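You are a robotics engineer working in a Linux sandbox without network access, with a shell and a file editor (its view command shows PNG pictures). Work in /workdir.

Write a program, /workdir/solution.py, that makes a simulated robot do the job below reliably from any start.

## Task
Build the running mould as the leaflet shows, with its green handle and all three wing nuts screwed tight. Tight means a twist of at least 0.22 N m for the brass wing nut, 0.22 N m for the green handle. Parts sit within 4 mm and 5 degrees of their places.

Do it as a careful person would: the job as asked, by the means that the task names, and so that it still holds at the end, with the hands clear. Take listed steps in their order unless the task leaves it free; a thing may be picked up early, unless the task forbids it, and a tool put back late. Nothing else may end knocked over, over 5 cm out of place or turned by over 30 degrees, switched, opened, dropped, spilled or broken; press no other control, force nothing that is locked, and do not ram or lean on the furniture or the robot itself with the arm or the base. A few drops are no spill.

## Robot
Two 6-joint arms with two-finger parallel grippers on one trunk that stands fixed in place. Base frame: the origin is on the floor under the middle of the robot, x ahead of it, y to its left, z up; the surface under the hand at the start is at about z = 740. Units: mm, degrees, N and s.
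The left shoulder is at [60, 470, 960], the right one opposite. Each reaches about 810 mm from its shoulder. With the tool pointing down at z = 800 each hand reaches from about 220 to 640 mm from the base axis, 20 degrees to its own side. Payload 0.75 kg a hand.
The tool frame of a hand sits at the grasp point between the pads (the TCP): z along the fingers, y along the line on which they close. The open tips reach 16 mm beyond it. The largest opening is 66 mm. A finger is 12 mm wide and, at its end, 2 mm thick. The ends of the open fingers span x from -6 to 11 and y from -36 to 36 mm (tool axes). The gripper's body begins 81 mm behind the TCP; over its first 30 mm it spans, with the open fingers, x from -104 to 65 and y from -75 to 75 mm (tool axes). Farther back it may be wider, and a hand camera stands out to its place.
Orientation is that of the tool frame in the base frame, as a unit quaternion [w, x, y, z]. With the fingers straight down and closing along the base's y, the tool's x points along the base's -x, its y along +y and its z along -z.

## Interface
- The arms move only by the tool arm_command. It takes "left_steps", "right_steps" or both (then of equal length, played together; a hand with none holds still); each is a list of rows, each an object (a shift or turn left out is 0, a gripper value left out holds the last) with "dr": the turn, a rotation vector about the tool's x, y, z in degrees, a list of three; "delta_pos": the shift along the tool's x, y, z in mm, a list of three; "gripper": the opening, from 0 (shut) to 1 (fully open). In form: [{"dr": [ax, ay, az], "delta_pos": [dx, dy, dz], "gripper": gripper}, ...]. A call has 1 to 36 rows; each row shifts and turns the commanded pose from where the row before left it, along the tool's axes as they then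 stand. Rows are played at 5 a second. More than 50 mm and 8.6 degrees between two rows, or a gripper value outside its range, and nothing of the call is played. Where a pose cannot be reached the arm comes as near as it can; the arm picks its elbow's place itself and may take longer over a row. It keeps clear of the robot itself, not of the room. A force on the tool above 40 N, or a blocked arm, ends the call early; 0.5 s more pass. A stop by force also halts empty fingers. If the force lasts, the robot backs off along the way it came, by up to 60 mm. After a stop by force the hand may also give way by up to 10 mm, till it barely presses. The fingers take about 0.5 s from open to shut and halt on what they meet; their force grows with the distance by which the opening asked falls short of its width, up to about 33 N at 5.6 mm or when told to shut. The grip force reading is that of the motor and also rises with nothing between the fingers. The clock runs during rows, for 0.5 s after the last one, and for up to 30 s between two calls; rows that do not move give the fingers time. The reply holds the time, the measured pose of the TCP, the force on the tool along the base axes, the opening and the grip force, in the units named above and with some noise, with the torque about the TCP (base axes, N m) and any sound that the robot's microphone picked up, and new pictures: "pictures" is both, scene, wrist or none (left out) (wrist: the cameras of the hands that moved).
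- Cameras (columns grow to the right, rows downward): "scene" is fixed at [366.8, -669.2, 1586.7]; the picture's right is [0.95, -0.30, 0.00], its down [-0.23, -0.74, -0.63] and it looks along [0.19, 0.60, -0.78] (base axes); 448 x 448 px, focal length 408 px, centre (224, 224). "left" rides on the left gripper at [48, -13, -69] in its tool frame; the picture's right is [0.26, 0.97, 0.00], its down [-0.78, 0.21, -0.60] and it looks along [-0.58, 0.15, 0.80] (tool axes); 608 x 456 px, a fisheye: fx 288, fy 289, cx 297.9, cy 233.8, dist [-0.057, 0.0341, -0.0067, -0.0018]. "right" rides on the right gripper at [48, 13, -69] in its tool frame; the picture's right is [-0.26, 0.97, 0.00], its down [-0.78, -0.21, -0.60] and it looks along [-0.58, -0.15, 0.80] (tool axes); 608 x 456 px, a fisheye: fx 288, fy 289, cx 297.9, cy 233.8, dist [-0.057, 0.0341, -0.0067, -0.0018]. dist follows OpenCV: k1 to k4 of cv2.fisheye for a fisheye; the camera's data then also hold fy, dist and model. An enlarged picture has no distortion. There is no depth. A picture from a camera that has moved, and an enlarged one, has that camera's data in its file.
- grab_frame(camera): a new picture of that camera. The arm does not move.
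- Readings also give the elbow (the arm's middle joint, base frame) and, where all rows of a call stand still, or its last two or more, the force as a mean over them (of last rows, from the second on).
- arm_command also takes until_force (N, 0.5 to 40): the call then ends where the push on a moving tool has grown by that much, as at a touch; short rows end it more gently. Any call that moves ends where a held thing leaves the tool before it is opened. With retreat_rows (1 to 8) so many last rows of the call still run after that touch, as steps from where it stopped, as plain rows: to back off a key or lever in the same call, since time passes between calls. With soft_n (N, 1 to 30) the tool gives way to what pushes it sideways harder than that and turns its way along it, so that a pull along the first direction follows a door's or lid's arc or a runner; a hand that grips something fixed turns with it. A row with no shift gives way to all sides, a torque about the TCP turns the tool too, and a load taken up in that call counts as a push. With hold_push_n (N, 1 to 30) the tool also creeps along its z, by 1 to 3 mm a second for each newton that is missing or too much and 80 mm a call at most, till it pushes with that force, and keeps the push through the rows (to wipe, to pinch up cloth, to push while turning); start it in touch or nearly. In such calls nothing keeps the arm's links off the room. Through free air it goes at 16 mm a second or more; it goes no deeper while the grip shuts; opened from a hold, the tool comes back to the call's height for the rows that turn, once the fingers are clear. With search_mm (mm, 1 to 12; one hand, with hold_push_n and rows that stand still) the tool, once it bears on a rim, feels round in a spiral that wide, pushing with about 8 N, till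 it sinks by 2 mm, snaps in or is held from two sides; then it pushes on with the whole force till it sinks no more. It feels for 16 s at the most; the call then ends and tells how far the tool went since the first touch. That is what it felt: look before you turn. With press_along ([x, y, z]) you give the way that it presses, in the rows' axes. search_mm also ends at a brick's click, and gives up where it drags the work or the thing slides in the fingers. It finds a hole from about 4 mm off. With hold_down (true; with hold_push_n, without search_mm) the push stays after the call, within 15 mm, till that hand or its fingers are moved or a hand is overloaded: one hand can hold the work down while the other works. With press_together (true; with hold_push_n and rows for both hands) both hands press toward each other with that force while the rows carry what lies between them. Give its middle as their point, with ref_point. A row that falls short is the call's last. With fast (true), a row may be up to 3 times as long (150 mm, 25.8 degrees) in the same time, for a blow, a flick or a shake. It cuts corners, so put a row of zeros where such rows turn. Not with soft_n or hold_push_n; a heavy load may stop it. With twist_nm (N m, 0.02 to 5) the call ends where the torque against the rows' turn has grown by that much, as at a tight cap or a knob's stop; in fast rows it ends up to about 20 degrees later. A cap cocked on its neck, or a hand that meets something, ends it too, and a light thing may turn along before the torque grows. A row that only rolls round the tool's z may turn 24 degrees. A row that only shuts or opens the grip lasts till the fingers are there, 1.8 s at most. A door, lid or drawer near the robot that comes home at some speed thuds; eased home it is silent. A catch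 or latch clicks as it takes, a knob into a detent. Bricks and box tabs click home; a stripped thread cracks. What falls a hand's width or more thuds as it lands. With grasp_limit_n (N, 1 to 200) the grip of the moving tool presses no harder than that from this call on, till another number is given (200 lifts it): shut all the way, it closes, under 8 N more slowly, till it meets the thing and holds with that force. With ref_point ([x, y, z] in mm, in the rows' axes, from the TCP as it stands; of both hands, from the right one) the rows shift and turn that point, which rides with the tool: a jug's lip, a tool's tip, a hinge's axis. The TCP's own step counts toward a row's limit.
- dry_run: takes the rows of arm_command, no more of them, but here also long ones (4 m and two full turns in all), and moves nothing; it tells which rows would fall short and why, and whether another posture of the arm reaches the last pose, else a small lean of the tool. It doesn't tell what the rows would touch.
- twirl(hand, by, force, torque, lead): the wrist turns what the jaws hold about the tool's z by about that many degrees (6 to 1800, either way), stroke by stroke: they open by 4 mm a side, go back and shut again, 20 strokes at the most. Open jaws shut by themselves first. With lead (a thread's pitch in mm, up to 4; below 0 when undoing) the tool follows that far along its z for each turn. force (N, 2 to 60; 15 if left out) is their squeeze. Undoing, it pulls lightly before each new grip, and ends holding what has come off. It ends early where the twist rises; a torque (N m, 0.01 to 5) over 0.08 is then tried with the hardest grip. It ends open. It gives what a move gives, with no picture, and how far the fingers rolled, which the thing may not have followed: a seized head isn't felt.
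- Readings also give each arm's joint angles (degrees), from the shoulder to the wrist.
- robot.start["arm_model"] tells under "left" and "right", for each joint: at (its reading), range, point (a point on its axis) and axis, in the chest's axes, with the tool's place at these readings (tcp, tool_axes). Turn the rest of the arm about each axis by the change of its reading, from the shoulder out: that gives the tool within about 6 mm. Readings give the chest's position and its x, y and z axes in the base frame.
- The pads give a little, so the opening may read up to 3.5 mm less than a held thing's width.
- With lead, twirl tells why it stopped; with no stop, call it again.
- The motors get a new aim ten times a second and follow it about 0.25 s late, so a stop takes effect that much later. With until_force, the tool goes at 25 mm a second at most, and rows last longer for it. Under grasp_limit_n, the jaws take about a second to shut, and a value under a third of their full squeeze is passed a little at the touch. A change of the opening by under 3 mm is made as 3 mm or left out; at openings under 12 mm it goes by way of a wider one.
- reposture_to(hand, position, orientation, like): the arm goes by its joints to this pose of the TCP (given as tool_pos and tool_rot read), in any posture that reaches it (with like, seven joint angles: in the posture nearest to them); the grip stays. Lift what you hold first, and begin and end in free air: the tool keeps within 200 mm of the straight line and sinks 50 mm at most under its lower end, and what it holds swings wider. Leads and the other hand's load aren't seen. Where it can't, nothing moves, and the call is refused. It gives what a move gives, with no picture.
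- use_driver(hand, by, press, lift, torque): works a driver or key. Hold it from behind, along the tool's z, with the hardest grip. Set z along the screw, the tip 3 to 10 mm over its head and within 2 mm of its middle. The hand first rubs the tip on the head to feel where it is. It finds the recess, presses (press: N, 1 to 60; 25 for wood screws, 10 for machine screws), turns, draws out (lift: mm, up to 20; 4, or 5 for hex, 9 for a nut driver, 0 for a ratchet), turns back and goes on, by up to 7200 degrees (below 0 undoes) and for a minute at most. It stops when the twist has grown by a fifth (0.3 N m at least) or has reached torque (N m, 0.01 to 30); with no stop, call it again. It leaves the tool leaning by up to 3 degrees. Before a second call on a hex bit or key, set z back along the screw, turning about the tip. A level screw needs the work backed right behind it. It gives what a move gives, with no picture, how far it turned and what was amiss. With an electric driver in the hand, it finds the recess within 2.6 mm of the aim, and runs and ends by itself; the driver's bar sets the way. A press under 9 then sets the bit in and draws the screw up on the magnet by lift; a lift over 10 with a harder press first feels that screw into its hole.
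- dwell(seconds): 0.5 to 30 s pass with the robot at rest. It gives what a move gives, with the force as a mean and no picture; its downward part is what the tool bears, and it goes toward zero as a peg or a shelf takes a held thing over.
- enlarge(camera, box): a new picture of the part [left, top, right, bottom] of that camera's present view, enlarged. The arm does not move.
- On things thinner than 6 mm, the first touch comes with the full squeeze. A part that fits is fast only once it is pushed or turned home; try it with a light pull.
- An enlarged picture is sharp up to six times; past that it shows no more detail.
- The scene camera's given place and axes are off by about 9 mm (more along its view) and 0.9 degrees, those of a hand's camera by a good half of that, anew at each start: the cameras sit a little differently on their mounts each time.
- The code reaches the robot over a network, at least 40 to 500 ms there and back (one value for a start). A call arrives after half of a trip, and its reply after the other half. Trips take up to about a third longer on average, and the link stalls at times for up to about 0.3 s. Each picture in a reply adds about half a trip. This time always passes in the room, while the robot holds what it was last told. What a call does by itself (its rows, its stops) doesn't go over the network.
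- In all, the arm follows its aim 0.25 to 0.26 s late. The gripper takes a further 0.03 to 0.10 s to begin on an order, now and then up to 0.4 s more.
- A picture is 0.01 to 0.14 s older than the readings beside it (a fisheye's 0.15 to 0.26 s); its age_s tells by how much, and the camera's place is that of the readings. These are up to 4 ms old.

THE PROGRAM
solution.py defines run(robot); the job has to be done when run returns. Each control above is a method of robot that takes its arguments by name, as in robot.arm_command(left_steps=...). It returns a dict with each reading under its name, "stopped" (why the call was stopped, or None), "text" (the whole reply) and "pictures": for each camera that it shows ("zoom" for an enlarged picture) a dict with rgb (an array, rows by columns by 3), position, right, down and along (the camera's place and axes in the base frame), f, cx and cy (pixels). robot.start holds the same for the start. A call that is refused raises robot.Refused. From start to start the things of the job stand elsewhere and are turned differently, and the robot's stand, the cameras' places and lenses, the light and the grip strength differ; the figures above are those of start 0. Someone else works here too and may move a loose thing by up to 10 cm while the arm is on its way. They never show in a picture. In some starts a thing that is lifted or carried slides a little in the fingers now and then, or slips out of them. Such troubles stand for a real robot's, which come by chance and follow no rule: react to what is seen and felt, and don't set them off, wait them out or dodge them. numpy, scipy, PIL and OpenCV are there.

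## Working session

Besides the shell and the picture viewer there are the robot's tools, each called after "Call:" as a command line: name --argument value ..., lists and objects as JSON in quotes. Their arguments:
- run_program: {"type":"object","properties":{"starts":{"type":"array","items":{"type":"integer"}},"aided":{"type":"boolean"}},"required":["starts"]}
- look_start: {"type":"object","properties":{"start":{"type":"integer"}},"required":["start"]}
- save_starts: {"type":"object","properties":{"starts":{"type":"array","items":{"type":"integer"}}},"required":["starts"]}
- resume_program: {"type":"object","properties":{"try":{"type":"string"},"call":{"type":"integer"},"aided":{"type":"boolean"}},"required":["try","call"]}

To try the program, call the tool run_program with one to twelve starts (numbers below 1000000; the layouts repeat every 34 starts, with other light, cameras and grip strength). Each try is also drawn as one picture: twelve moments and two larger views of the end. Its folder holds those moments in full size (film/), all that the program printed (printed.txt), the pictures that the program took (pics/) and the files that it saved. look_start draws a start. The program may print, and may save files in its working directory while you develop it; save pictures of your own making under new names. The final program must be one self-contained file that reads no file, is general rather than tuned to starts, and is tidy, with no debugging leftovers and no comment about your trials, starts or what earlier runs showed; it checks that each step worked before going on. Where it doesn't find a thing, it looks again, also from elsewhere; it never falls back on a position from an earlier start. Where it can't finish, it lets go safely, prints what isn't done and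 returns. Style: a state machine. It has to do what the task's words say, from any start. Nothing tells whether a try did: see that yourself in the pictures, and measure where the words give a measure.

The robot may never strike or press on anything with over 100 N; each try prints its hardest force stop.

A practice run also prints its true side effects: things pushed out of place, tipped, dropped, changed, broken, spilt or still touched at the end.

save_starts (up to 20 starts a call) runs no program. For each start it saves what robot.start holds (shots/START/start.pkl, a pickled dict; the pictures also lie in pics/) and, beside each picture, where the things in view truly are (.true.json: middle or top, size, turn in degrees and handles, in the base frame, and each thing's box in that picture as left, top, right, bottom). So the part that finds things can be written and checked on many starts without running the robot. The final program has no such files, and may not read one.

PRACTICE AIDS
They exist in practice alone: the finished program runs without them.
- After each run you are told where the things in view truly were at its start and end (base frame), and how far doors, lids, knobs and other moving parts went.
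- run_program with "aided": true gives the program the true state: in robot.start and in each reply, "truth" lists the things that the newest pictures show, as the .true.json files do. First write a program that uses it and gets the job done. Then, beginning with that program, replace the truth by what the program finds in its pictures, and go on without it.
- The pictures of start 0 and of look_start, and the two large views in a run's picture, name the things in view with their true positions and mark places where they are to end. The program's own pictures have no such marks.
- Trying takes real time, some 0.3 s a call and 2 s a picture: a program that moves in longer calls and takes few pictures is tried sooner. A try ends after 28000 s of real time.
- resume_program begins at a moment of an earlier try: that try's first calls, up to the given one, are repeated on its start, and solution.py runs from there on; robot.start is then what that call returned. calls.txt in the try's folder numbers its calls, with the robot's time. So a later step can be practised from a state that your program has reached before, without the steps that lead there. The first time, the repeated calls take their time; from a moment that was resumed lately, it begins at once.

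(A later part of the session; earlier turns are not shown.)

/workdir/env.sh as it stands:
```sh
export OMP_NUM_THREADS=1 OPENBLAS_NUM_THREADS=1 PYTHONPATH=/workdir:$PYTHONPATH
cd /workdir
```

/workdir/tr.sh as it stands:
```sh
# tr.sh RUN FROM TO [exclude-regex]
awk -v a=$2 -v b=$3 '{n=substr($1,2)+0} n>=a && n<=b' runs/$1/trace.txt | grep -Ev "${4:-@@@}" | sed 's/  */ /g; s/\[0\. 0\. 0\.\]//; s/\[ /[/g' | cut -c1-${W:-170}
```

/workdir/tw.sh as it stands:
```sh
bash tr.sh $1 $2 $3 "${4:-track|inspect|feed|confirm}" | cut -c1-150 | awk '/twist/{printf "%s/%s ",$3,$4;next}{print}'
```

```bash
. /workdir/env.sh; cd /workdir; for s in 14 25 9 7 21 28; do echo "--- $s"; head -c 900 runs/046_start$s/printed.txt; tail -n 2 runs/046_start$s/calls.txt | cut -c1-100; done; grep -n "again\|== " runs/046_start9/trace.txt | tail -n 30
```

```text
--- 14
PREPARE: the brace has slipped out of the fingers
STOCK: the stock has slipped out of the fingers
STOCK: the stock does not go home
LOW_NUT: the nut has slipped out of the fingers
RECOVER: the nut is nowhere to be seen
RECOVER: the nut is nowhere to be seen
Not done: low nut, high nut, stock nut
1394 2089.7 s arm_command
1395 2090.7 s dwell
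--- 25
TEMPLATE: no free way for the left arm
HANDLE: the handle is not on its stud
RECOVER: the slipper is not where it was
HANDLE: the handle is not where it was
Not done: handle, low brace, high brace, low nut, high nut, stock nut
777 1306.1 s arm_command
778 1307.2 s dwell
--- 9
LOW_NUT: the nut does not stay upright in the fingers
HIGH_NUT: the right arm cannot reach [428.  19. 906.]
HIGH_NUT: the right arm cannot reach [428.  19. 904.]
STOCK_NUT: the fingertips have missed what they were to press on
CHECK: no hand can hold the mould
CHECK: no hand can hold the mould
CHECK: the slipper is not where it was
Not done: 
2294 4058.8 s arm_command
2295 4060.0 s dwell
--- 7
STOCK_NUT: the nut does not get to its place
STOCK_NUT: the nut does not get to its place
STOCK_NUT: the nut does not get to its place
Not done: stock nut
1681 2636.1 s arm_command
1682 2637.2 s dwell
--- 21
HANDLE: the slipper is not where it was
HANDLE: the slipper is not where it was
HANDLE: the slipper is not where it was
Not done: handle, low brace, high brace, low nut, high nut, stock nut
1090 1865.8 s arm_command
1091 1867.0 s dwell
--- 28
SLIPPER: the slipper has slipped out of the fingers
SLIPPER: the slipper did not hang in the fingers as meant
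TEMPLATE: the template has slipped out of the fingers
TEMPLATE: the template is not where it was
LOW_NUT: the nut does not stay upright in the fingers
LOW_NUT: the right arm cannot reach [260.  81. 762.]
LOW_NUT: the right arm cannot reach [260.  81. 769.]
Not done: low nut, high nut, stock nut
1465 2815.3 s arm_command
1466 2816.6 s dwell
32:[151] == STOCK cpu 149 wall 677
66:[242] == TEMPLATE cpu 152 wall 805
114:[411] == HANDLE cpu 162 wall 1090
215:[647] == LOW_BRACE cpu 174 wall 1599
252:[770] == HIGH_BRACE cpu 182 wall 1813
291:[900] == LOW_NUT cpu 190 wall 1999
333:[1047] == RECOVER cpu 194 wall 2203
338:[1136] == LOW_NUT cpu 198 wall 2363
397:[1290] == HIGH_NUT cpu 203 wall 2764
413:[1338] == RECOVER cpu 207 wall 2842
417:[1418] == HIGH_NUT cpu 212 wall 2966
426:[1440] == RECOVER cpu 214 wall 3008
429:[1521] == HIGH_NUT cpu 216 wall 3135
487:[1680] == STOCK_NUT cpu 223 wall 3516
540:[1854] == RECOVER cpu 233 wall 3847
542:[1926] == STOCK_NUT cpu 239 wall 3936
568:[1981] == CHECK cpu 241 wall 4046
569:[1981] again LOW_NUT
583:[2009] again HIGH_NUT
597:[2035] again HANDLE
599:[2035] == RECOVER cpu 245 wall 4227
600:[2105] == CHECK cpu 247 wall 4321
601:[2105] again LOW_NUT
615:[2131] again HIGH_NUT
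629:[2161] again HANDLE
631:[2161] == RECOVER cpu 253 wall 4504
632:[2232] == CHECK cpu 255 wall 4596
633:[2232] again LOW_NUT
647:[2261] again HIGH_NUT
660:[2288] == GIVE_UP cpu 260 wall 4809
```

```bash
. /workdir/env.sh; cd /workdir; bash tw.sh 046_start9 1160 2300 'track|inspect|feed|confirm|stroke' | cut -c1-260 | grep -v "^\[[0-9]*\] sight" | head -70
```

```text
[1179] thread -2.03 -2.88 -154.09 39.50
[1267] pressing [0.07 -0.12 0.39] 30.95
9.62/0.08 19.73/0.08 29.93/0.10 39.34/0.32 42.82/0.37 47.01/0.45 50.54/0.53 54.51/0.59 58.61/0.69 [1287] sight nut 0.78 height -7.35 yaw 65.94 [0.16 0.05 -0.06 0.47]
[1290] == HIGH_NUT cpu 203 wall 2764
[1290] nut rS(385,-180|t47) rD(380,-200|t45) rD(380,-200|t0) rG(394,-18|t0)
[1306] nut rD(380,-200|t45) rD(380,-200|t0) rG(394,-18|t0)
[1316] nut rS(380,-200|t2) rG(394,-18|t0)
[1334] nut rG(394,-18|t1)
[1338] Setback screw_on:2640>start_thread:2310>present:2278>put:1947>reach:1852>posture:938 : the right arm cannot reach [428. 19. 906.]
[1338] == RECOVER cpu 207 wall 2842
[1418] doubt nut 0.53 0.55 [0.28 0.02 0.4 2.93 -2.42 -179.14]
[1418] == HIGH_NUT cpu 212 wall 2966
[1418] nut rS(418,-160|t1) rG(393,-17|t0)
[1436] nut rG(393,-17|t5)
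[1440] Setback screw_on:2640>start_thread:2310>present:2278>put:1947>reach:1852>posture:938 : the right arm cannot reach [428. 19. 904.]
[1440] == RECOVER cpu 214 wall 3008
[1521] == HIGH_NUT cpu 216 wall 3135
[1521] nut rS(419,-159|t2) rG(393,-18|t0)
[1534] nut rG(393,-18|t1)
[1558] thread -1.10 -2.99 159.19 39.50
[1655] pressing [1.32 -0.04 0.43] 36.34
9.37/0.03 19.68/0.04 29.46/0.08 39.17/0.21 48.88/0.36 52.98/0.42 56.99/0.52 60.88/0.49 64.31/0.66 [1677] sight nut 0.75 height -6.92 yaw 156.72 [0.17 0.68 0.2 4.23]
[1680] == STOCK_NUT cpu 223 wall 3516
[1680] nut rS(601,-305|t43) rD(380,-160|t45) lD(380,-160|t35) lD(580,240|t35) lD(580,240|t0) lG(516,109|t0)
[1695] nut rD(380,-160|t45) lD(380,-160|t35) lD(580,240|t35) lD(580,240|t0) lG(516,109|t0)
[1705] nut lS(380,-160|t43) lD(500,240|t45) lD(500,240|t0) lG(516,109|t0)
[1724] nut lD(500,240|t46) lD(500,240|t0) lG(516,109|t0)
[1733] nut lS(500,240|t1) lG(516,109|t0)
[1746] nut lG(516,109|t0)
[1769] thread -1.63 -2.77 -153.89 39.50
[1854] pressing [-2.19 -2.61 -9.33] 24.85
[1854] Setback screw_on:2645>tighten:2492><genexpr>:2492>wrench:2471>hold_down:2447>press:1893 : the fingertips have missed what they were to press on
[1854] == RECOVER cpu 233 wall 3847
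[1926] doubt slipper 0.25 0.44 [-1.4 13.14 0.28 -0. -0.15 -5.69]
[1926] == STOCK_NUT cpu 239 wall 3936
[1952] pressing [-0.51 1.56 0.01] 24.19
9.54/0.07 19.62/0.07 29.44/0.09 39.44/0.18 49.21/0.18 59.21/0.22 69.03/0.23 79.24/0.34 83.04/0.45 87.51/0.26 96.65/0.50 100.53/0.66 [1978] sight nut 0.76 height -7.57 yaw 60.58 [-0.29 -0.1 0.39 1.65]
[1981] == CHECK cpu 241 wall 4046
[1981] again LOW_NUT
[1990] pressing [1.25 0.53 0.45] 23.35
9.62/0.06 19.73/0.10 29.70/0.08 38.75/0.38 42.35/0.67 [2006] sight nut 0.72 height -7.45 yaw 63.33 [0.28 -0. -0.07 0.11]
[2009] again HIGH_NUT
[2017] pressing [1.16 0.26 0.46] 36.34
9.80/0.03 19.68/0.05 29.56/0.06 39.51/0.16 48.45/0.85 [2032] sight nut 0.74 height -6.74 yaw 153.41 [0.52 -0.23 -0.16 5.75]
[2035] again HANDLE
[2035] Setback check:2663>tighten:2492><genexpr>:2492>wrench:2468 : no hand can hold the mould
[2035] == RECOVER cpu 245 wall 4227
[2105] == CHECK cpu 247 wall 4321
[2105] again LOW_NUT
[2112] pressing [0.5 -1.16 0.33] 43.48
9.75/0.06 19.63/0.04 29.60/0.08 39.62/0.07 48.70/0.67 [2128] sight nut 0.76 height -7.56 yaw 58.66 [0.61 -0.57 0.51 4.68]
[2131] again HIGH_NUT
[2139] pressing [0.46 -0.15 0.04] 36.34
9.51/0.08 19.56/0.09 29.82/0.07 39.48/0.13 48.00/0.91 [2158] sight nut 0.67 height -7.32 yaw 150.54 [-1.01 0.01 -0.48 6.12]
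[2161] again HANDLE
[2161] Setback check:2663>tighten:2492><genexpr>:2492>wrench:2468 : no hand can hold the mould
[2161] == RECOVER cpu 253 wall 4504
[2232] == CHECK cpu 255 wall 4596
[2232] again LOW_NUT
[2239] pressing [1.93 1.23 0.23] 38.08
9.72/0.07 19.68/0.06 29.49/0.10 39.19/0.10 48.51/0.85 [2258] sight nut 0.77 height -7.56 yaw 55.65 [0.23 0.32 -0.54 6.16]
[2261] again HIGH_NUT
[2269] pressing [0.27 -0.32 0.53] 33.49
9.59/0.08 19.29/0.03 29.70/0.10 39.78/0.07 48.38/0.67 [2288] == GIVE_UP cpu 260 wall 4809
```

```bash
. /workdir/env.sh; cd /workdir; bash tr.sh 046_start9 900 1050; cat t_n.py; cat src/dev1.py
```

```text
[900] track 0.72 571 [0.05 0.34 0.26 0.05] stock yaw 0.48
[900] == LOW_NUT cpu 190 wall 1999
[900] nut lS(380,439|t1) lG(363,199|t0)
[905] confirm nut 0.75 [0.39 -0.21 -0.29 -0.72 -1.81 -0.54]
[910] confirm nut 0.72 [0.28 0.33 -0.23 0.86 0.04 0.25]
[918] inspect nut 0.77 [-0.04 0.39 0.1 -0.33 0.21 -0.26] 39.50 
[918] nut lG(363,199|t0)
[921] inspect nut 0.83 [0.28 1.37 -0.41 -4.48 -0.03 0.74] 39.10 
[921] track 0.80 300 [-0.24 -1.25 -0.12 -0.07] stock yaw 0.48
[924] inspect nut 0.83 [-0.09 0.17 0.08 -0.98 -0.21 -0.56] 39.10 
[931] confirm nut 0.76 [0.83 0.92 -0.11 0.58 0.05 0.15]
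[934] confirm nut 0.76 [0.04 -0.04 -0.05 0.01 0.04 0.08]
[940] confirm nut 0.76 [-0.04 0.15 -0.04 0.06 0.17 0.07]
[948] inspect nut 0.84 [-0.04 0.04 -0.11 -0.07 0.03 0.27] 39.00 
[951] inspect nut 0.84 [-0.06 0. 0.05 -0.04 -0.08 -0.04] 39.00 
[951] track 0.79 332 [0.07 0.25 -0.09 -0.09] stock yaw 0.48
[954] inspect nut 0.85 [0.04 0.02 -0.04 -0.07 0.07 -0.03] 39.00 
[960] confirm nut 0.77 [0.25 0.07 -0.1 0.34 0.48 -0.18]
[963] confirm nut 0.76 [0.07 0.08 -0.04 0.18 -0.14 0.17]
[966] confirm nut 0.77 [0.02 0.01 -0.05 -0.09 -0.03 0.13]
[972] inspect nut 0.84 [-1.09 0.04 -0.4 -0.05 -0.55 0.07] 38.90 
[975] inspect nut 0.83 [-0.02 -0.01 0.03 0.03 0.01 -0.01] 38.90 
[975] track 0.79 335 [-0.07 0.03 -0.1 0.04] stock yaw 0.48
[978] inspect nut 0.85 [0.03 0.02 -0.01 -0.05 0.08 -0.06] 38.90 
[985] confirm nut 0.77 [1.15 -0.35 -0.11 0.45 0.1 0.03]
[988] confirm nut 0.78 [-0.13 0.09 -0.08 0.18 0.32 0.3 ]
[991] confirm nut 0.75 [-0.1 -0.1 -0.01 -0.14 0.2 0.03]
[998] inspect nut 0.85 [-0.07 -0.07 -0.22 0.15 0.03 0.05] 39.00 
[1001] inspect nut 0.82 [0.02 -0.04 0.02 0.14 0.06 0.1 ] 39.00 
[1001] track 0.79 310 [0.13 -0.06 -0.04 -0. ] stock yaw 0.48
[1004] inspect nut 0.85 [-0.02 0.03 -0.01 -0.05 -0.1 0. ] 39.00 
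[1010] confirm nut 0.77 [-0.04 -0.76 -0.25 0.36 0.3 0.07]
[1013] confirm nut 0.76 [0.03 0.13 -0.23 0.25 -0.21 -0.06]
[1017] confirm nut 0.75 [-0.18 0.06 0.04 -0.11 0.3 0.22]
[1023] inspect nut 0.85 [0.05 -0.04 -0.46 0.32 0.09 0.08] 39.00 
[1026] inspect nut 0.84 [0. -0.02 0.02 0.06 0.03 0.05] 39.00 
[1026] track 0.79 336 [-0.16 -0.13 -0.07 -0.06] stock yaw 0.48
[1029] inspect nut 0.85 [0.05 0.01 -0.12 0.01 -0.08 0.05] 39.00 
[1035] confirm nut 0.78 [0.41 -0.57 -0.19 0.5 0.22 0.11]
[1038] confirm nut 0.77 [-0.16 0.02 -0.18 -0.23 0.37 0.01]
[1041] confirm nut 0.77 [-0.01 0.07 0.11 0.3 -0.48 -0.05]
[1047] inspect nut 0.85 [0.43 0.03 -0.03 -0.41 -0.02 0.07] 39.00 
[1047] Lost screw_on:2640>start_thread:2310>present:2282 : the nut does not stay upright in the fingers
[1047] == RECOVER cpu 194 wall 2203
"""python t_n.py RUN.. : roll of the nut in the fingers over time, for each grasp on the wing tips"""
from lib import *
for run in sys.argv[1:]:
    L=dv.load(run,False); cur={}; t=0
    for i,d in enumerate(L[:-1]):
        t=d.get('t') or t
        if d['_name']!='grab_frame' or not L[i+1].get('_before'): continue
        rig=thaw(L[i+1]['_before'],None)
        for a in rig.arms:
            on=a.load and a.load.name=='nut' and a.grasp.final
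            if on and a.name==d['_kw']['camera']:
                z=a.hold[:3,2]
                cur.setdefault(a.name,[d['_n'],t,[]])[2].append(f'{t-cur[a.name][1]:.0f}:{np.degrees(z[1]):.0f},{np.degrees(z[0]):.0f}')
                cur[a.name].append(a.width); z0=a.hold[2,3]
                cur[a.name].append(z0)
            elif not on and a.name in cur:
                c=cur.pop(a.name); print(run,c[0],a.name[0],f'z {c[4]:.1f}>{c[-1]:.1f} w {c[3]}>{c[-2]}',' '.join(c[2][:12]))
import pickle, time, io, base64, zlib
np.set_printoptions(precision=2,suppress=True,linewidth=170)
class _P(pickle.Pickler):
    def persistent_id(s,o):
        if isinstance(o,type) and globals().get(o.__name__) is o and o.__module__==Arm.__module__: return ('g',o.__name__)
        if isinstance(o,Log): return ('robot',0)
        if isinstance(o,(View,Exception)): return ('view',0)
        if isinstance(o,np.ndarray) and o.ndim==3 and o.dtype==np.uint8: return ('img',o.shape)
        if isinstance(o,Shape):
            for k,v in SHAPES.items():
                if v is o: return ('shape',k)
class _U(pickle.Unpickler):
    def persistent_load(s,p): return Exception if p[1] in ('Lost','Stuck') else globals()[p[1]] if p[0]=='g' else s.robot if p[0]=='robot' else None if p[0]=='view' else np.broadcast_to(np.uint8(0),p[1]) if p[0]=='img' else SHAPES[p[1]]
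def freeze(o):
    f=io.BytesIO(); _P(f).dump(o); return zlib.compress(f.getvalue())
def thaw(b,robot):
    u=_U(io.BytesIO(zlib.decompress(b))); u.robot=robot; return u.load()
class Log:
    def __init__(s,robot,n=0):
        s.r=robot; s.n=n; s.Refused=robot.Refused; s.start=robot.start; s.rig=None; s.add('start',{},robot.start,None)
    def add(s,name,kw,r,state):
        d={k:v for k,v in r.items() if k not in('pictures','text')}; d['_before']=state
        d['text']=r.get('text')
        d['pictures']={c:{k:(v if k!='rgb' else cv2.imencode('.png',v)[1]) for k,v in p.items()} for c,p in (r.get('pictures') or {}).items()}
        with open('log.pkl','ab') as f: pickle.dump((s.n,name,kw,d),f)
        s.n+=1; s.last=r
    def __getattr__(s,name):
        def f(**kw):
            state=freeze(s.rig) if s.rig else None
            r=getattr(s.r,name)(**kw); s.add(name,kw,r,state)
            for a in s.rig.arms if s.rig else []:
                if a.name+'_steps' in kw or kw.get('hand')==a.name: a.was=(a.aim,a.sent,bool(r.get('stopped')))
            return r
        return f
def restore(robot,cls=None):
    robot=Log(robot,CALL); rig=thaw(base64.b64decode(STATE),robot); robot.rig=rig
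    if cls: rig.__class__=cls
    for a in rig.arms:
        a.read(robot.start); a.push=getattr(a,'push',0.0); a.observed=getattr(a,'observed',False); a.illusion=getattr(a,'illusion',np.zeros(3)); rig.failures=getattr(rig,'failures',collections.Counter())
        if not hasattr(a,'sent'): a.told(a.aim); a.adrift=True
        elif a.adrift and hasattr(a,'was'): a.aim,a.sent,a.adrift=a.was
    return rig
def say(rig,*a):
    with open('trace.txt','a') as f: print(f'[{rig.robot.n-1}]',*a,file=f)
def finish(rig): rig.robot.dwell(seconds=0.5)
T0=time.time()
def trace(rig,*a):
    if a[0]=='==': a=a+(f'cpu {time.process_time():.0f} wall {time.time()-T0:.0f}',)
    if 'last' in getattr(rig.robot,'__dict__',{}) and not getattr(rig,'quiet',0): say(rig,*[f'{x:.2f}' if isinstance(x,float) else x for x in a])
def show(steps): return ' '.join(f"{s.arm.name[0]}{'SGDA'[s.kind]}({s.T[0,3]:.0f},{s.T[1,3]:.0f}|t{angle_between((s.T@s.grasp.T)[:3,2],-Z):.0f})" for s in steps)
def blame(e):
    import traceback
    tb=traceback.extract_tb(e.__traceback__)
    s=type(e).__name__+' '+'>'.join(f'{f.name}:{f.lineno}' for f in tb[1:])
    if not isinstance(e,Setback): print(s); raise e
    return s+' : '+str(e)
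```

```bash
. /workdir/env.sh; cd /workdir; cat src/p4_arms.py | sed -n 1,215p
```

```text
# ---------------------------------------------------------------- arms

LIMITS = np.array([[-170, 170], [-100, 70], [4, 172], [-172, 172], [5, 124], [-172, 172]], float)
FRICTION, LOAD_FRICTION = np.array([0.26, 0.13, 0.13, 0.08, 0.07, 0.29]), 0.48
SOFTNESS = np.array([0, 0.107, 0.099, 0.4, 0.29, 0])
MASSES = dict(slipper=0.22, stock=0.12, template=0.1, brace=0.04, nut=0.015, handle=0.02)
ERROR_SIZES = np.array([2.5] * 6 + [1.5, 1.5, 3, 0.5, 0.5] + [5] * 3 + [0.5] * 3)
UPPER_ARM, FOREARM, HAND = np.array([59.55, 0, 300]), 300.0, 199.7
OPEN, TIP, PAD_X, OUTREACH = 66.0, 16.0, 3.0, 70.0


def picture_pose(picture):
    axes = np.array([picture['right'], picture['down'], picture['along']]).T
    return pose(Rotation.from_matrix(axes).as_matrix(), picture['position'])


class Arm:
    """An arm's readings, what it was told, and the errors that lie between its readings and the room."""

    def __init__(self, name, start):
        self.name, self.side = name, 1 if name == 'right' else -1
        self.shoulder = np.array([60.0, -470 * self.side, 960])
        self.errors = np.zeros(len(ERROR_SIZES))
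        self.picture = start['pictures'][name]
        self.mount = inv(self.reported(start)) @ picture_pose(self.picture)
        self.read(start)
        self.opening, self.adrift, self.observed, self.push = OPEN, True, False, 0.0
        self.load = self.hold = self.grasp = self.sureness = self.illusion = None
        self.told(self.aim_for(self.q))

    def reported(self, reply):
        w, x, y, z = reply[self.name + '_tool_rot']
        return pose(Rotation.from_quat([x, y, z, w]).as_matrix(), reply[self.name + '_tool_pos'])

    def read(self, reply):
        self.q = self.fused(np.delete(np.array(reply[self.name + '_joint angles'], float), 2), self.reported(reply))
        self.width, self.twist = reply[self.name + '_width'], reply[self.name + '_wrist_torque'][2]

    def fused(self, q, T):
        """Joint angles that agree best with these angles and this reported pose."""
        axes, points, reached = self.chain(q)
        J = np.vstack([np.radians(np.cross(axes, reached[:3, 3] - points)).T, axes.T])
        miss = np.r_[T[:3, 3] - reached[:3, 3], rvec(T[:3, :3] @ reached[:3, :3].T)]
        weight = np.repeat([0.1, 0.035], 3) ** -2.0
        return q + np.linalg.solve(J.T @ (J * weight[:, None]) + np.eye(6) / 0.03 ** 2, J.T @ (weight * miss))

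    def chain(self, q):
        """The joints' axes, a point on each, and the tool's pose, as the robot reckons them."""
        waist = rz(self.side * q[0])
        elbow = self.shoulder + waist @ ry(q[1]) @ UPPER_ARM
        forearm = waist @ ry(q[1] + q[2])
        wrist = elbow + forearm[:, 2] * FOREARM
        rolled = forearm @ rz(self.side * q[3])
        R = rolled @ ry(q[4]) @ rz(self.side * q[5])
        axes = [self.side * Z, waist[:, 1], waist[:, 1], self.side * forearm[:, 2], rolled[:, 1], self.side * R[:, 2]]
        return np.array(axes), np.array([self.shoulder] * 2 + [elbow] + [wrist] * 3), pose(R, wrist + R[:, 2] * HAND)

    def aim_for(self, q, way=0):
        """The aim that brings the soft joints to a posture against weight and friction, each moving this way."""
        axes, points, T = self.chain(q)
        weights = [(0.81, points[2], 2), (1.09, points[3], 3), (0.95, apply(T, [-27, 0, -80]), 6),
                   (-self.push / 9.81, apply(T, TIP * Z), 6)]
        if self.load:
            weights.append((MASSES[self.load.name], apply(T @ self.hold, self.load.shape.centre), 6))
        sag = SOFTNESS * sum(mass * (np.cross(place - points, 9.81e-3 * Z) * axes).sum(1) * (np.arange(6) < joints)
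                             for mass, place, joints in weights)
        return q + sag + way * (FRICTION + LOAD_FRICTION * np.abs(sag))

    def told(self, aim):
        self.aim, self.sent = aim, self.chain(aim)[2]

    def row(self, aim):
        """The row that takes the arm's aim there; what the robot rounds off is made up in the next."""
        step = inv(self.sent) @ self.chain(aim)[2]
        moving = np.r_[[(aim != self.aim)[:5].any()] * 5, (aim != self.aim).any()]
        shift, turn = np.split(np.r_[step[:3, 3].round(1), rvec(step).round(2)] * moving, 2)
        self.aim, self.sent = aim, self.sent @ pose(rmat(turn), shift)
        return dict(delta_pos=shift.tolist(), dr=turn.tolist(), gripper=self.opening / OPEN)

    def carry(self, body, hold):
        """Takes a body to sit in the fingers at this pose in the tool frame."""
        self.load, self.hold, self.grasp, body.T = body, hold, self.grasp.at(inv(hold)), self.tool() @ hold

    def base(self):
        tilt = rmat([*self.errors[9:11], 0])
        return pose(tilt, self.shoulder + self.errors[6:9] - tilt @ self.shoulder)

    def tool(self, q=None):
        """Where the tool truly is at these readings."""
        return self.base() @ self.chain((self.q if q is None else q) + self.errors[:6])[2]

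    def eye(self):
        """The camera's true pose in the tool frame."""
        return pose(rmat(self.errors[14:]), self.errors[11:14]) @ self.mount

    def camera(self, q=None):
        return self.tool(q) @ self.eye()

    def postures(self, poses):
        """The readings at which the tool truly has these poses; nan where it cannot get."""
        poses = inv(self.base()) @ poses
        wrist = poses[..., :3, 3] - HAND * poses[..., :3, 2] - self.shoulder
        waist, out, upper = np.arctan2(wrist[..., 1], wrist[..., 0]), norm(wrist[..., :2]), norm(UPPER_ARM)
        cosine = (norm(wrist) ** 2 - upper ** 2 - FOREARM ** 2) / (2 * upper * FOREARM)
        bend = np.arccos(np.where((np.abs(cosine) <= 1) & (out > OUTREACH), cosine, np.nan))
        lean = np.arctan2(out, wrist[..., 2]) - np.arctan2(FOREARM * np.sin(bend), upper + FOREARM * np.cos(bend))
        cw, sw, cp, sp = np.cos(waist), np.sin(waist), np.cos(lean + bend), np.sin(lean + bend)
        forearm = np.stack([cw * cp, sw * cp, -sp, -sw, cw, 0 * cw, cw * sp, sw * sp, cp], -1).reshape(cw.shape + (3, 3))
        M, kink = forearm @ poses[..., :3, :3], np.arctan2(UPPER_ARM[0], UPPER_ARM[2])
        q = np.stack([self.side * waist, lean - kink, bend + kink, self.side * np.arctan2(M[..., 1, 2], M[..., 0, 2]),
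                      np.arccos(np.clip(M[..., 2, 2], -1, 1)), self.side * np.arctan2(M[..., 2, 1], -M[..., 2, 0])], -1)
        q = (np.degrees(q) - self.errors[:6] + 180) % 360 - 180
        return np.where(((q > LIMITS[:, 0]) & (q < LIMITS[:, 1])).all(-1)[..., None], q, np.nan)

    def spared(self, goal):
        """A posture with the tool at the goal's place that spares the shoulder a small move, in which it would jerk."""
        stuck = self.q[1] - goal[1]
        if abs(stuck) > 0.5:
            return goal
        axes, points, T = self.chain(goal)
        J = np.vstack([np.radians(np.cross(axes, T[:3, 3] - points)).T, 1.2 * axes.T])
        return goal + np.insert(np.linalg.lstsq(np.delete(J, 1, 1), -stuck * J[:, 1], rcond=None)[0], 1, stuck)

    def effort(self, a, b):
        """How many rows at full speed lie between two postures."""
        poses = [self.chain(q)[2] for q in np.linspace(a, b, 4)]
        return 3 * max(max(np.array(gap(A, B)) / [43, 7.4]) for A, B in zip(poses, poses[1:]))

    def bridge(self, a, b):
        """The aims that lead from aim a to aim b in steps that a row can take."""
        if (a[:5] == b[:5]).all():
            short = abs(a[5] - b[5]) < 23
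        else:
            short = (np.array(gap(self.chain(a)[2], self.chain(b)[2])) < [49, 8.4]).all() and np.abs(a - b).max() < 25
        return [b] if short else self.bridge(a, (a + b) / 2) + self.bridge((a + b) / 2, b)

    def raised(self, q, rise):
        """A posture like q with the hand about so much higher."""
        points, T = self.chain(q)[1:]
        lean = np.degrees(np.clip(BENCH + 300 - T[2, 3], 0, rise) / max(norm((points[3] - self.shoulder)[:2]), 250))
        return np.clip(q + [0, -lean, 0, 0, lean * np.cos(np.radians(q[3])), 0], LIMITS[:, 0], LIMITS[:, 1])

    def hand(self, T=None, width=None, whole=True):
        shape = hand_shape(round(self.width if width is None else width), whole)
        return Body(self.name, shape, self.tool() if T is None else T)

    def limbs(self, q=None):
        """Points along the arm, each the middle of a ball of radius LIMB."""
        points, T = self.chain((self.q if q is None else q) + self.errors[:6])[1:]
        return apply(self.base(), np.vstack([np.linspace(points[1], points[2], 7), np.linspace(points[2], points[3], 9)[1:],
                                             points[3] + 40 * T[:3, 2]]))


LIMB = 42.0


# ---------------------------------------------------------------- calibration on the bench's texture

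MAP_STEP, MAP_CORNER, MAP_SIZE = 1.25, np.array([150.0, -800.0]), (600, 1280)


def disc(size):
    return cv2.getStructuringElement(cv2.MORPH_ELLIPSE, (size, size))


def bench_pixels(view):
    """The picture's log brightness, and where it shows the bare bench."""
    red, green, blue = np.moveaxis(np.log(cv2.GaussianBlur(view.rgb.astype(np.float32), (0, 0), 0.8) + 4), 2, 0)
    teal, cool = (green + blue) / 2 - red, blue - green
    core = (teal > 0.3) & (green > 3.55) & (cool > -0.2)
    if core.sum() < 500:
        return red, np.zeros_like(core)
    usual_teal, usual_cool = np.median(teal[core]), np.median(cool[core])
    core = (teal > 0.4 * usual_teal) & (green > 3.55) & (cool > usual_cool - 0.25)
    bench = cv2.morphologyEx(cv2.morphologyEx(core.astype(np.uint8), cv2.MORPH_OPEN, disc(3)), cv2.MORPH_CLOSE, disc(11))
    other = ((teal < -0.1) | (cool < usual_cool - 0.35) | (green < 3.4)).astype(np.uint8)
    return red, cv2.erode(bench & ~cv2.morphologyEx(other, cv2.MORPH_OPEN, disc(2)), disc(7)) > 0


def bench_map(view):
    """The bench's fine texture as this view shows it from above, and where it shows it."""
    cells = (np.moveaxis(np.mgrid[:MAP_SIZE[0]:4, :MAP_SIZE[1]:4], 0, 2) + 1.5) * MAP_STEP + MAP_CORNER
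    points = np.insert(cells, 2, BENCH, 2)
    blur = norm(points - view.centre) ** 2 / (view.centre[2] - BENCH) / view.focal[0]
    coarse = np.dstack([view.project(points), blur]).astype(np.float32)
    fine = cv2.resize(coarse, MAP_SIZE[::-1], interpolation=cv2.INTER_LINEAR)
    brightness, bench = bench_pixels(view)
    shown = cv2.remap(bench.astype(np.float32), fine[..., :2].copy(), None, cv2.INTER_NEAREST) * (fine[..., 2] < 3.2)
    texture = sample(np.ascontiguousarray(brightness), fine[..., :2]) * shown
    near, wide = (cv2.GaussianBlur(texture, (0, 0), s) / (cv2.GaussianBlur(shown, (0, 0), s) + 1e-4) for s in (1, 7))
    return (near - wide) * shown, shown


def matching_spots(first, second, reach, half=14, stride=22):
    """Pairs of places on two maps of the bench that show the same spot."""
    size, rim = 2 * half + 1, half + reach
    usable = (cv2.blur(first[1], (size, size)) > 0.93) & (cv2.blur(second[1], (size, size)) > (0.93 if reach < 10 else 0.5))
    pairs = []
    for i, j in np.argwhere(usable[rim:-rim:stride, rim:-rim:stride]) * stride + rim:
        likeness = cv2.matchTemplate(second[0][i - rim:i + rim + 1, j - rim:j + rim + 1],
                                     first[0][i - half:i + half + 1, j - half:j + half + 1], cv2.TM_CCOEFF_NORMED)
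        a, b = np.unravel_index(likeness.argmax(), likeness.shape)
        if not 0.6 < likeness[a, b] < 0.9999 or min(a, b) == 0 or max(a, b) == 2 * reach:
            continue
        c = likeness[a - 1:a + 2, b - 1:b + 2]
        twist = (c[2, 2] + c[0, 0] - c[2, 0] - c[0, 2]) / 4
        bend = -np.array([[c[2, 1] + c[0, 1] - 2 * c[1, 1], twist], [twist, c[1, 2] + c[1, 0] - 2 * c[1, 1]]])
        if np.linalg.eigvalsh(bend)[0] > 0.015:
            shift = np.linalg.solve(bend, [c[2, 1] - c[0, 1], c[1, 2] - c[1, 0]]) / 2 + [a - reach, b - reach]
            pairs.append([[i, j], shift + [i, j]])
    if len(pairs) < 8:
        return None
    pairs = np.array(pairs) * MAP_STEP + MAP_CORNER
    agree = cv2.findHomography(pairs[:, 0], pairs[:, 1], cv2.RANSAC, 1.0 if reach < 10 else 2.0)[1].ravel() > 0
    return np.insert(pairs[agree], 2, BENCH, 2) if agree.sum() >= 8 else None
```

```bash
. /workdir/env.sh; cd /workdir; bash tr.sh 046_start9 1746 1930 'feed|inspect' | cut -c1-140; cat lib.py | head -60
```

```text
[1746] nut lG(516,109|t0)
[1749] track 0.82 675 [-0.51 -0.7 -0.1 -0.08] stock yaw 0.48
[1755] track 0.80 598 [-0.29 -0.07 -0.19 0.01] stock yaw 0.48
[1769] track 0.78 511 [0.16 0.05 -0.17 0.15] stock yaw 0.48
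[1769] thread -1.63 -2.77 -153.89 39.50
[1773] track 0.86 454 [0.9 0.31 -0.29 0.19] stock yaw 0.48
[1773] sight nut 0.79 height -3.04 yaw -25.10 [-0.15 -0.09 0.04 -0.16]
[1778] stroke 25.57 184.98 0.10 39.50
[1783] track 0.83 490 [0.02 -0.16 -0.24 0.01] stock yaw 0.48
[1783] sight nut 0.80 height -3.81 yaw 150.06 [0.03 -0.04 -0.1 0.14]
[1790] stroke 20.61 179.88 0.09 39.50
[1795] track 0.83 499 [0.86 0.54 -0.23 0.21] stock yaw 0.48
[1795] sight nut 0.79 height -4.38 yaw -29.95 [0.06 0. 0.01 -0.13]
[1800] stroke 20.81 180.21 0.09 39.50
[1805] track 0.85 493 [-0.01 -0.15 -0.27 0.15] stock yaw 0.48
[1805] sight nut 0.81 height -5.06 yaw 149.59 [0.06 0.01 0.01 -0.25]
[1812] stroke 20.51 180.18 0.10 37.10
[1817] track 0.84 501 [0.5 0.28 -0.28 -0.28] stock yaw 0.48
[1817] sight nut 0.78 height -5.71 yaw -29.82 [0.06 -0.01 0.04 0.77]
[1821] stroke 20.62 180.38 0.15 39.50
[1826] track 0.85 474 [0.16 -0.05 -0.24 0.15] stock yaw 0.48
[1826] sight nut 0.81 height -6.20 yaw 149.79 [0.08 -0.02 0.01 -0.01]
[1830] stroke 20.53 180.01 0.11 37.70
[1835] track 0.83 499 [0.08 0.19 -0.24 0.24] stock yaw 0.48
[1835] sight nut 0.76 height -6.71 yaw -30.23 [-0.01 0.01 0.05 -0. ]
[1840] stroke 20.68 149.45 -0.20 36.70
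[1854] pressing [-2.19 -2.61 -9.33] 24.85
[1854] Setback screw_on:2645>tighten:2492><genexpr>:2492>wrench:2471>hold_down:2447>press:1893 : the fingertips have missed what they were t
[1854] == RECOVER cpu 233 wall 3847
[1926] doubt slipper 0.25 0.44 [-1.4 13.14 0.28 -0. -0.15 -5.69]
[1926] == STOCK_NUT cpu 239 wall 3936
[1930] track 0.77 446 [0.54 0.4 -0.2 0.03] stock yaw 0.48
[1930] sight nut 0.80 height -7.49 yaw -171.57 [0.2 0.1 -0.48 8.1 ]
import sys,pickle,glob,json,time
sys.path.insert(0,'/workdir')
import dv
for f in sorted(glob.glob('/workdir/src/p[1-9]*.py')): exec(compile(open(f).read(),f,'exec'))
def draw(v,bodies,col=(255,255,0),k=2,hide=None):
    im=cv2.resize(dv.bright(v.rgb),None,fx=k,fy=k,interpolation=cv2.INTER_CUBIC)
    for b in bodies:
        i,sh,e=edge_points(v,b,hide or bodies,5/k)
        for u in (v.project(apply(b.T,e[:,0]+sh[:,None]*(e[:,1]-e[:,0])))+0.5)*k-0.5: cv2.circle(im,tuple((u*8).round().astype(int)),4,col,-1,cv2.LINE_AA,3)
    return im
def survey_of(run):
    L=dv.load(run); arms={h:Arm(h,L[0]) for h in('left','right')}; E,VT=pickle.load(open(f'/workdir/runs/{run}/cal.pkl','rb'))
    for a,e in zip(arms.values(),E): a.errors=e
    V=[]
    for d,(h,q,T) in zip([d for d in L if d['_name']=='grab_frame'],VT):
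        a=arms[h]; v=View(d['pictures'][h],T,[a.hand(T@inv(a.eye()),66,False)]); v.arm,v.q,v.width=a,q,66; V.append(v)
    return list(arms.values()),V,L
NAMES={'mould slipper':'slipper','mould stock':'stock','zinc template':'template','red brace':'brace','green handle':'handle','brass wing nut':'nut','template rest':'rest','leaflet':'leaflet'}
def truth_of(L):
    out=[]
    for d in L:
        for t in d.get('truth') or []:
            if not any(t['name']==o['name'] and norm(np.subtract(t['centre'],o['centre']))<8 for o in out): out.append(t)
    return out
RUNS=sorted(r.split('/')[-1] for r in glob.glob('/workdir/runs/009_*')+glob.glob('/workdir/runs/010_*')+glob.glob('/workdir/runs/017_*')+glob.glob('/workdir/runs/018_*'))
RUNS.sort(key=lambda r:int(r.split('start')[1]))
exec(open('/workdir/src/dev1.py').read())
def state_at(L,n):
    """the rig as it was before call n"""
    return thaw([d for d in L if d['_n']==n][0]['_before'],None)
def view_at(L,n):
    d=[d for d in L if d['_n']==n][0]; rig=thaw(d['_before'],None); h=d['_kw']['camera']; arm=[a for a in rig.arms if a.name==h][0]
    if 'left_tool_pos' in d: arm.read(d)
    if d['_name']=='grab_frame':
        p=d['pictures'][h]; q=arm.q; v=View(p,arm.camera(q),[arm.hand(arm.tool(q),whole=False),rig.other(arm).hand()])
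    else:
        p=d['pictures']['zoom']; q=arm.q; v=View(p,arm.camera(q)@inv(arm.chain(q)[2]@arm.mount)@picture_pose(p),[arm.hand(arm.tool(q),whole=False),rig.other(arm).hand()])
    v.arm,v.q,v.width=arm,q,arm.width
    return v,rig
def rig_of(run):
    import os
    f=f'/workdir/tmp/rig_{run}.pkl'
    if not os.path.exists(f):
        A,V,L=survey_of(run); rig=Builder.__new__(Builder); rig.robot=Log.__new__(Log); rig.arms=A; rig.random=np.random.default_rng(0)
        rig.bodies=[Body(n,SHAPES[n],T) for n,T in pickle.load(open(f'/workdir/tmp/det_{run}.pkl','rb'))]
        rig.bench=bench_outline(V); rig.reserved=[]
        for a in A: a.read(L[70]); a.told(a.aim_for(a.q)); a.adrift=True
        open(f,'wb').write(freeze(rig))
    rig=thaw(open(f,'rb').read(),Log.__new__(Log)); rig.failures=collections.Counter()
    return rig
```

```bash
. /workdir/env.sh; cd /workdir; for r in 25 21 9 14 7 28; do echo "-- $r"; a=$(grep -m1 "== HANDLE" runs/046_start$r/trace.txt | sed 's/\[\([0-9]*\)\].*/\1/'); bash tw.sh 046_start$r $a $((a+300)) 'track|inspect|feed|confirm|sight|handle [lr]' | grep -v "^\[[0-9]*\] stroke" | cut -c1-420 | sed '/LOW_BRACE/q' | head -9; done; cat t_h.py
```

```text
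-- 25
[336] == HANDLE cpu 138 wall 897
[425] thread -1.63 -2.53 161.51 34.60
[489] pressing [1.35 0.5 0.71] 53.95
9.60/0.11 19.42/0.14 29.47/0.13 39.60/0.10 49.39/0.10 59.33/0.08 69.40/0.09 79.86/0.12 89.39/0.11 99.80/0.10 109.59/0.10 119.70/0.12 129.39/0.15 139.52/0.09 [512] stroke -27.09 139.52 0.09 34.20
9.44/0.13 19.70/0.11 29.61/0.11 39.28/0.13 49.28/0.16 59.20/0.13 69.72/0.10 79.51/0.22 88.94/0.39 93.12/0.37 97.16/0.30 100.84/0.32 105.01/0.41 108.81/0.38 113.03/0.35 116.89/0.36 120.93/0.38 125.26/0.32 128.94/0.34 132.80/0.34 [539] stroke -25.27 132.80 0.34 34.60
9.31/0.31 13.01/0.41 16.68/0.44 21.19/0.37 25.37/0.25 34.89/0.47 39.11/0.42 [557] stroke -26.39 39.11 0.42 33.80
[572] pressing [0.73 1.57 0.35] 53.95
9.17/0.32 13.07/0.37 17.30/0.37 20.85/0.37 25.15/0.31 28.94/0.27 39.00/0.32 43.16/0.37 47.08/0.31 50.80/0.40 54.76/0.44 58.85/0.29 63.10/0.35 67.20/0.36 71.51/0.26 81.39/0.18 91.55/0.09 101.79/0.05 111.61/-0.02 120.79/0.08 130.87/0.11 140.86/0.11 [602] stroke -26.70 140.86 0.11 0.00
[606] wider 0.10 0.09 [0.17 2.7 -0. ]
-- 21
[396] == HANDLE cpu 212 wall 1144
[462] thread -1.86 -2.77 158.53 34.30
[514] pressing [0.59 -0.6 0.48] 57.02
9.74/0.06 19.82/0.08 30.01/0.04 39.44/0.11 49.73/0.11 59.30/0.10 69.60/0.05 79.74/0.06 89.26/0.12 100.00/0.05 109.44/0.09 119.89/0.04 129.77/0.08 139.61/0.03 [536] stroke 23.70 139.61 0.03 34.30
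9.50/0.12 19.50/0.02 29.70/0.04 39.79/0.06 49.52/0.06 59.22/0.11 69.82/0.05 79.62/0.05 89.74/0.10 99.61/0.08 109.70/0.08 120.09/0.07 129.61/0.11 139.92/0.11 [558] stroke 22.11 139.92 0.11 34.30
9.42/0.12 19.66/0.12 28.84/0.41 33.00/0.44 36.73/0.43 40.94/0.39 44.75/0.37 48.65/0.39 52.53/0.41 56.74/0.41 61.01/0.33 65.12/0.36 68.76/0.40 73.03/0.45 77.00/0.39 81.05/0.32 84.63/0.40 88.91/0.42 92.83/0.43 96.96/0.36 [587] stroke 25.89 96.96 0.36 34.30
[604] pressing [2.53 -1.36 0.8 ] 55.01
9.38/0.31 13.52/0.32 17.02/0.42 21.12/0.39 25.53/0.29 28.87/0.35 33.32/0.36 36.92/0.38 40.95/0.43 45.18/0.36 49.42/0.33 53.13/0.43 57.08/0.45 61.03/0.42 65.19/0.34 68.92/0.39 73.16/0.34 77.13/0.43 [630] stroke -154.50 77.13 0.43 34.30
[646] pressing [1.47 -1.32 0.56] 55.01
-- 9
[411] == HANDLE cpu 162 wall 1090
[509] thread -2.03 -3.11 -154.80 34.10
[567] pressing [1.33 0.77 -0.06] 52.52
9.58/0.12 19.41/0.17 29.66/0.15 39.50/0.14 49.56/0.18 59.70/0.12 69.50/0.13 79.78/0.10 89.47/0.11 99.69/0.11 109.42/0.09 119.53/0.11 129.70/0.07 139.56/0.14 [591] stroke 156.60 139.56 0.14 33.90
9.53/0.11 19.48/0.10 29.68/0.14 39.62/0.12 49.49/0.15 59.68/0.14 69.39/0.16 79.79/0.13 89.61/0.14 99.61/0.11 109.60/0.12 119.74/0.08 129.50/0.14 139.69/0.10 [615] stroke 153.12 139.69 0.10 34.10
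9.30/0.14 19.48/0.12 29.49/0.17 39.42/0.18 49.41/0.22 58.83/0.38 63.11/0.43 67.01/0.51 71.02/0.52 74.91/0.60 78.70/0.66 [633] stroke 156.04 78.70 0.66 34.30
[647] == LOW_BRACE cpu 174 wall 1599
-- 14
[844] == HANDLE cpu 249 wall 1766
[888] thread -1.61 -2.94 160.04 34.20
[934] pressing [1.3 1.04 0.32] 48.59
9.47/0.14 19.58/0.10 29.65/0.13 39.64/0.13 49.67/0.11 59.80/0.08 69.82/0.11 79.80/0.07 89.72/0.08 99.67/0.09 109.88/0.08 119.51/0.09 129.52/0.12 139.78/0.08 [959] stroke -11.10 139.78 0.08 34.30
9.50/0.13 19.69/0.14 29.39/0.13 39.74/0.16 49.39/0.15 59.62/0.24 69.20/0.44 72.67/0.59 77.11/0.46 80.65/0.61 84.70/0.70 [979] stroke -16.58 84.70 0.70 34.30
[993] == LOW_BRACE cpu 258 wall 2079
-- 7
[445] == HANDLE cpu 209 wall 1240
[545] thread -1.67 -2.41 161.30 34.00
[607] pressing [2.47 -0.96 0.28] 57.02
9.47/0.09 19.45/0.08 29.45/0.07 39.50/0.08 49.56/0.07 59.57/0.10 69.28/0.11 79.27/0.13 89.57/0.14 99.27/0.17 109.52/0.12 119.23/0.08 129.35/0.12 139.54/0.15 [632] stroke 10.73 139.54 0.15 34.30
9.30/0.16 19.21/0.13 29.23/0.18 39.30/0.36 42.86/0.47 46.61/0.58 50.52/0.66 [647] stroke 12.69 50.52 0.66 34.30
[660] == LOW_BRACE cpu 219 wall 1668
-- 28
[739] == HANDLE cpu 279 wall 1857
[802] thread -1.76 -2.62 161.52 34.00
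[851] pressing [0.73 -0.78 0.42] 55.01
9.66/0.09 19.56/0.09 29.46/0.14 39.76/0.12 49.64/0.12 59.69/0.09 69.65/0.08 79.68/0.12 89.65/0.13 99.67/0.12 109.68/0.16 119.64/0.11 129.60/0.13 139.58/0.11 [873] stroke -154.56 139.58 0.11 34.40
9.55/0.17 19.44/0.10 29.60/0.15 39.59/0.09 49.19/0.14 59.09/0.38 63.02/0.45 66.60/0.60 70.52/0.54 74.02/0.73 [891] stroke -154.19 74.02 0.73 34.00
[905] == LOW_BRACE cpu 288 wall 2256
"""python t_h.py RUN a b holder : holder and mould during twisting"""
from lib import *
L=dv.load(sys.argv[1],False); h=sys.argv[4]; w='left' if h=='right' else 'right'
for n in range(int(sys.argv[2]),int(sys.argv[3])+1):
    d=L[n]
    if d['_name']!='arm_command': continue
    print(n,[k[0] for k in d['_kw'] if 'steps' in k][0],np.array(d[h+'_tool_pos']),d[h+'_force'],'Mz',d[w+'_wrist_torque'][2],'Fz',d[w+'_force'][2],[(t['centre'],t['yaw'],t.get('tilt')) for t in d.get('truth') or [] if 'slipper' in t['name']][:1])
```

```bash
. /workdir/env.sh; cd /workdir; cat src/go.py src/go1.py fresh.sh mk.py; sed -n 1,200p src/p2_shapes.py | grep -n "def hand_shape" -A22; grep -n "handle" src/p2_shapes.py
```

```text
PATIENCE=3
def run(robot):
    if 'CALL' in globals():
        rig=restore(robot,Job)
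        for k,v in dict(site=None,trouble=None,parts={},finished={State.SURVEY},setbacks=collections.Counter()).items(): rig.__dict__.setdefault(k,v)
    else:
        robot=Log(robot); rig=Job(robot); robot.rig=rig
    rig.run(); finish(rig)
_finish=Job.finish
def _stop(self,state):
    nxt=_finish(self,state)
    return State.DONE if state.name==UNTIL else nxt
Job.finish=_stop
UNTIL='TEMPLATE'
cd /workdir; cat src/p[1-9]*.py src/dev1.py src/go.py > solution.py
"""python mk.py exp.py RUN CALL : builds solution.py that resumes with the state after that call"""
from lib import *
exp,run,call=sys.argv[1],sys.argv[2],int(sys.argv[3])
L=dv.load(run,False)
nxt=[d for d in L if d['_n']==call+1 and d.get('_before')]
if nxt: st=nxt[0]['_before']
if nxt and int(run[:3])<25 and call!=70:
    rig=thaw(st,Log.__new__(Log)); base=[r for r in RUNS if r.split('_')[1]==run.split('_')[1]][0]
    for a,e in zip(rig.arms,pickle.load(open(f'runs/{base}/cal.pkl','rb'))[0]): a.errors=e
    st=freeze(rig)
if call==70 or not nxt:
    assert call==70
    rig=rig_of(run)
    st=freeze(rig)
src=''.join(open(f).read() for f in sorted(glob.glob('src/p[1-9]*.py')))+open('src/dev1.py').read()
open('solution.py','w').write(src+f'CALL={call}\nSTATE={base64.b64encode(st)!r}\n'+''.join(open(f).read() for f in exp.split(',')))
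print(len(st),'bytes of state')
171:def hand_shape(width, whole=True):
172-    """A gripper opened so many mm, or only its fingers, in the tool frame."""
173-    shape = Shape()
174-    levels = [(16, (-2.3, 8.3), (0, 2)), (-35, (-21, 20), (4.3, 22)), (-55, (-29, 30), (6, 26.5)), (-74, (-21, 21), (6, 26.5))]
175-    for side in (-1, 1):
176-        shape.solid([(x, side * (width / 2 + y), z) for z, xs, ys in levels for x in xs for y in ys])
177-    if whole:
178-        shape.block((-37, 33), (-78, 78), (-104, -74)).block((40, 68), (-32, 32), (-100, -66))
179-        shape.block((-117, 45), (-28, 28), (-150, -96))
180-    return shape.done(5)
181-
182-
183-SHAPES = dict(slipper=slipper_shape(), stock=stock_shape(), template=template_shape(), brace=brace_shape(),
184-              nut=nut_shape(), handle=handle_shape(), rest=rest_shape(), leaflet=leaflet_shape())
185-
186-
156:def handle_shape():
184:              nut=nut_shape(), handle=handle_shape(), rest=rest_shape(), leaflet=leaflet_shape())
```

```bash
. /workdir/env.sh; cd /workdir; sed -n 150,168p src/p2_shapes.py; bash tr.sh 046_start25 455 495 'inspect'
```

```text
    wing = [(7.6, 1.2), (12.1, 2), (19.1, 9), (20.6, 15.1), (18.1, 19.2), (13, 18.7), (6.3, 9.3)]
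    for side in (-1, 1):
        shape.prism(1, (-1.7, 1.7), [(side * x, z) for x, z in wing])
    return shape.done(4)


def handle_shape():
    knob = [(10.9, 16), (16.6, 23.4), (18, 26.7), (18, 38.6), (17, 41.4), (14, 44)]
    return Shape().lathe(0, 0, [(11.7, 0), (11.7, 8), (10.9, 16)]).lathe(0, 0, knob).ring(0, 0, 8, 11.7).done()


def rest_shape():
    return Shape().box((-30, 30), (-97.5, 97.5), (0, 9.5)).box((-8, 8), (-77.3, 77.3), (9.5, 82)).done()


def leaflet_shape():
    face = [(-210, -96.5, 0), (210, -96.5, 0), (210, 29, 267), (-210, 29, 267)]
    return Shape().line(face, True).solid(face + [(-210, 96.5, 0), (210, 96.5, 0)]).done(12)

[458] track 0.80 840 [-0.78 -0.45 -0.04 -0.3 ] stock yaw 1.16
[458] sight handle 0.81 height -6.25 yaw -176.55 [-0.1 -0.1 -0.11 -0.22]
[465] track 0.80 855 [0.05 0.01 0.1 0.07] stock yaw 1.08
[468] track 0.80 854 [-0.05 0.44 0.06 0.12] stock yaw 0.99
[471] track 0.80 853 [0.06 0.09 0.15 -0.06] stock yaw 0.99
[474] track 0.79 855 [0.14 0.02 0.11 0.02] stock yaw 0.96
[477] track 0.79 852 [-0.59 -0.5 0.18 0.04] stock yaw 0.92
[489] pressing [1.35 0.5 0.71] 53.95
[491] track 0.66 640 [1.13 -0.03 -0.13 0.1 ] stock yaw 1.48
[491] sight handle 0.85 height -6.69 yaw -176.08 [-0.12 0.15 -0.35 0.47]
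[494] track 0.74 664 [0.09 0.36 -0.02 0.01] stock yaw 0.58
[494] sight handle 0.77 height -6.33 yaw -178.35 [-0.15 0.28 0.26 -2.27]
```

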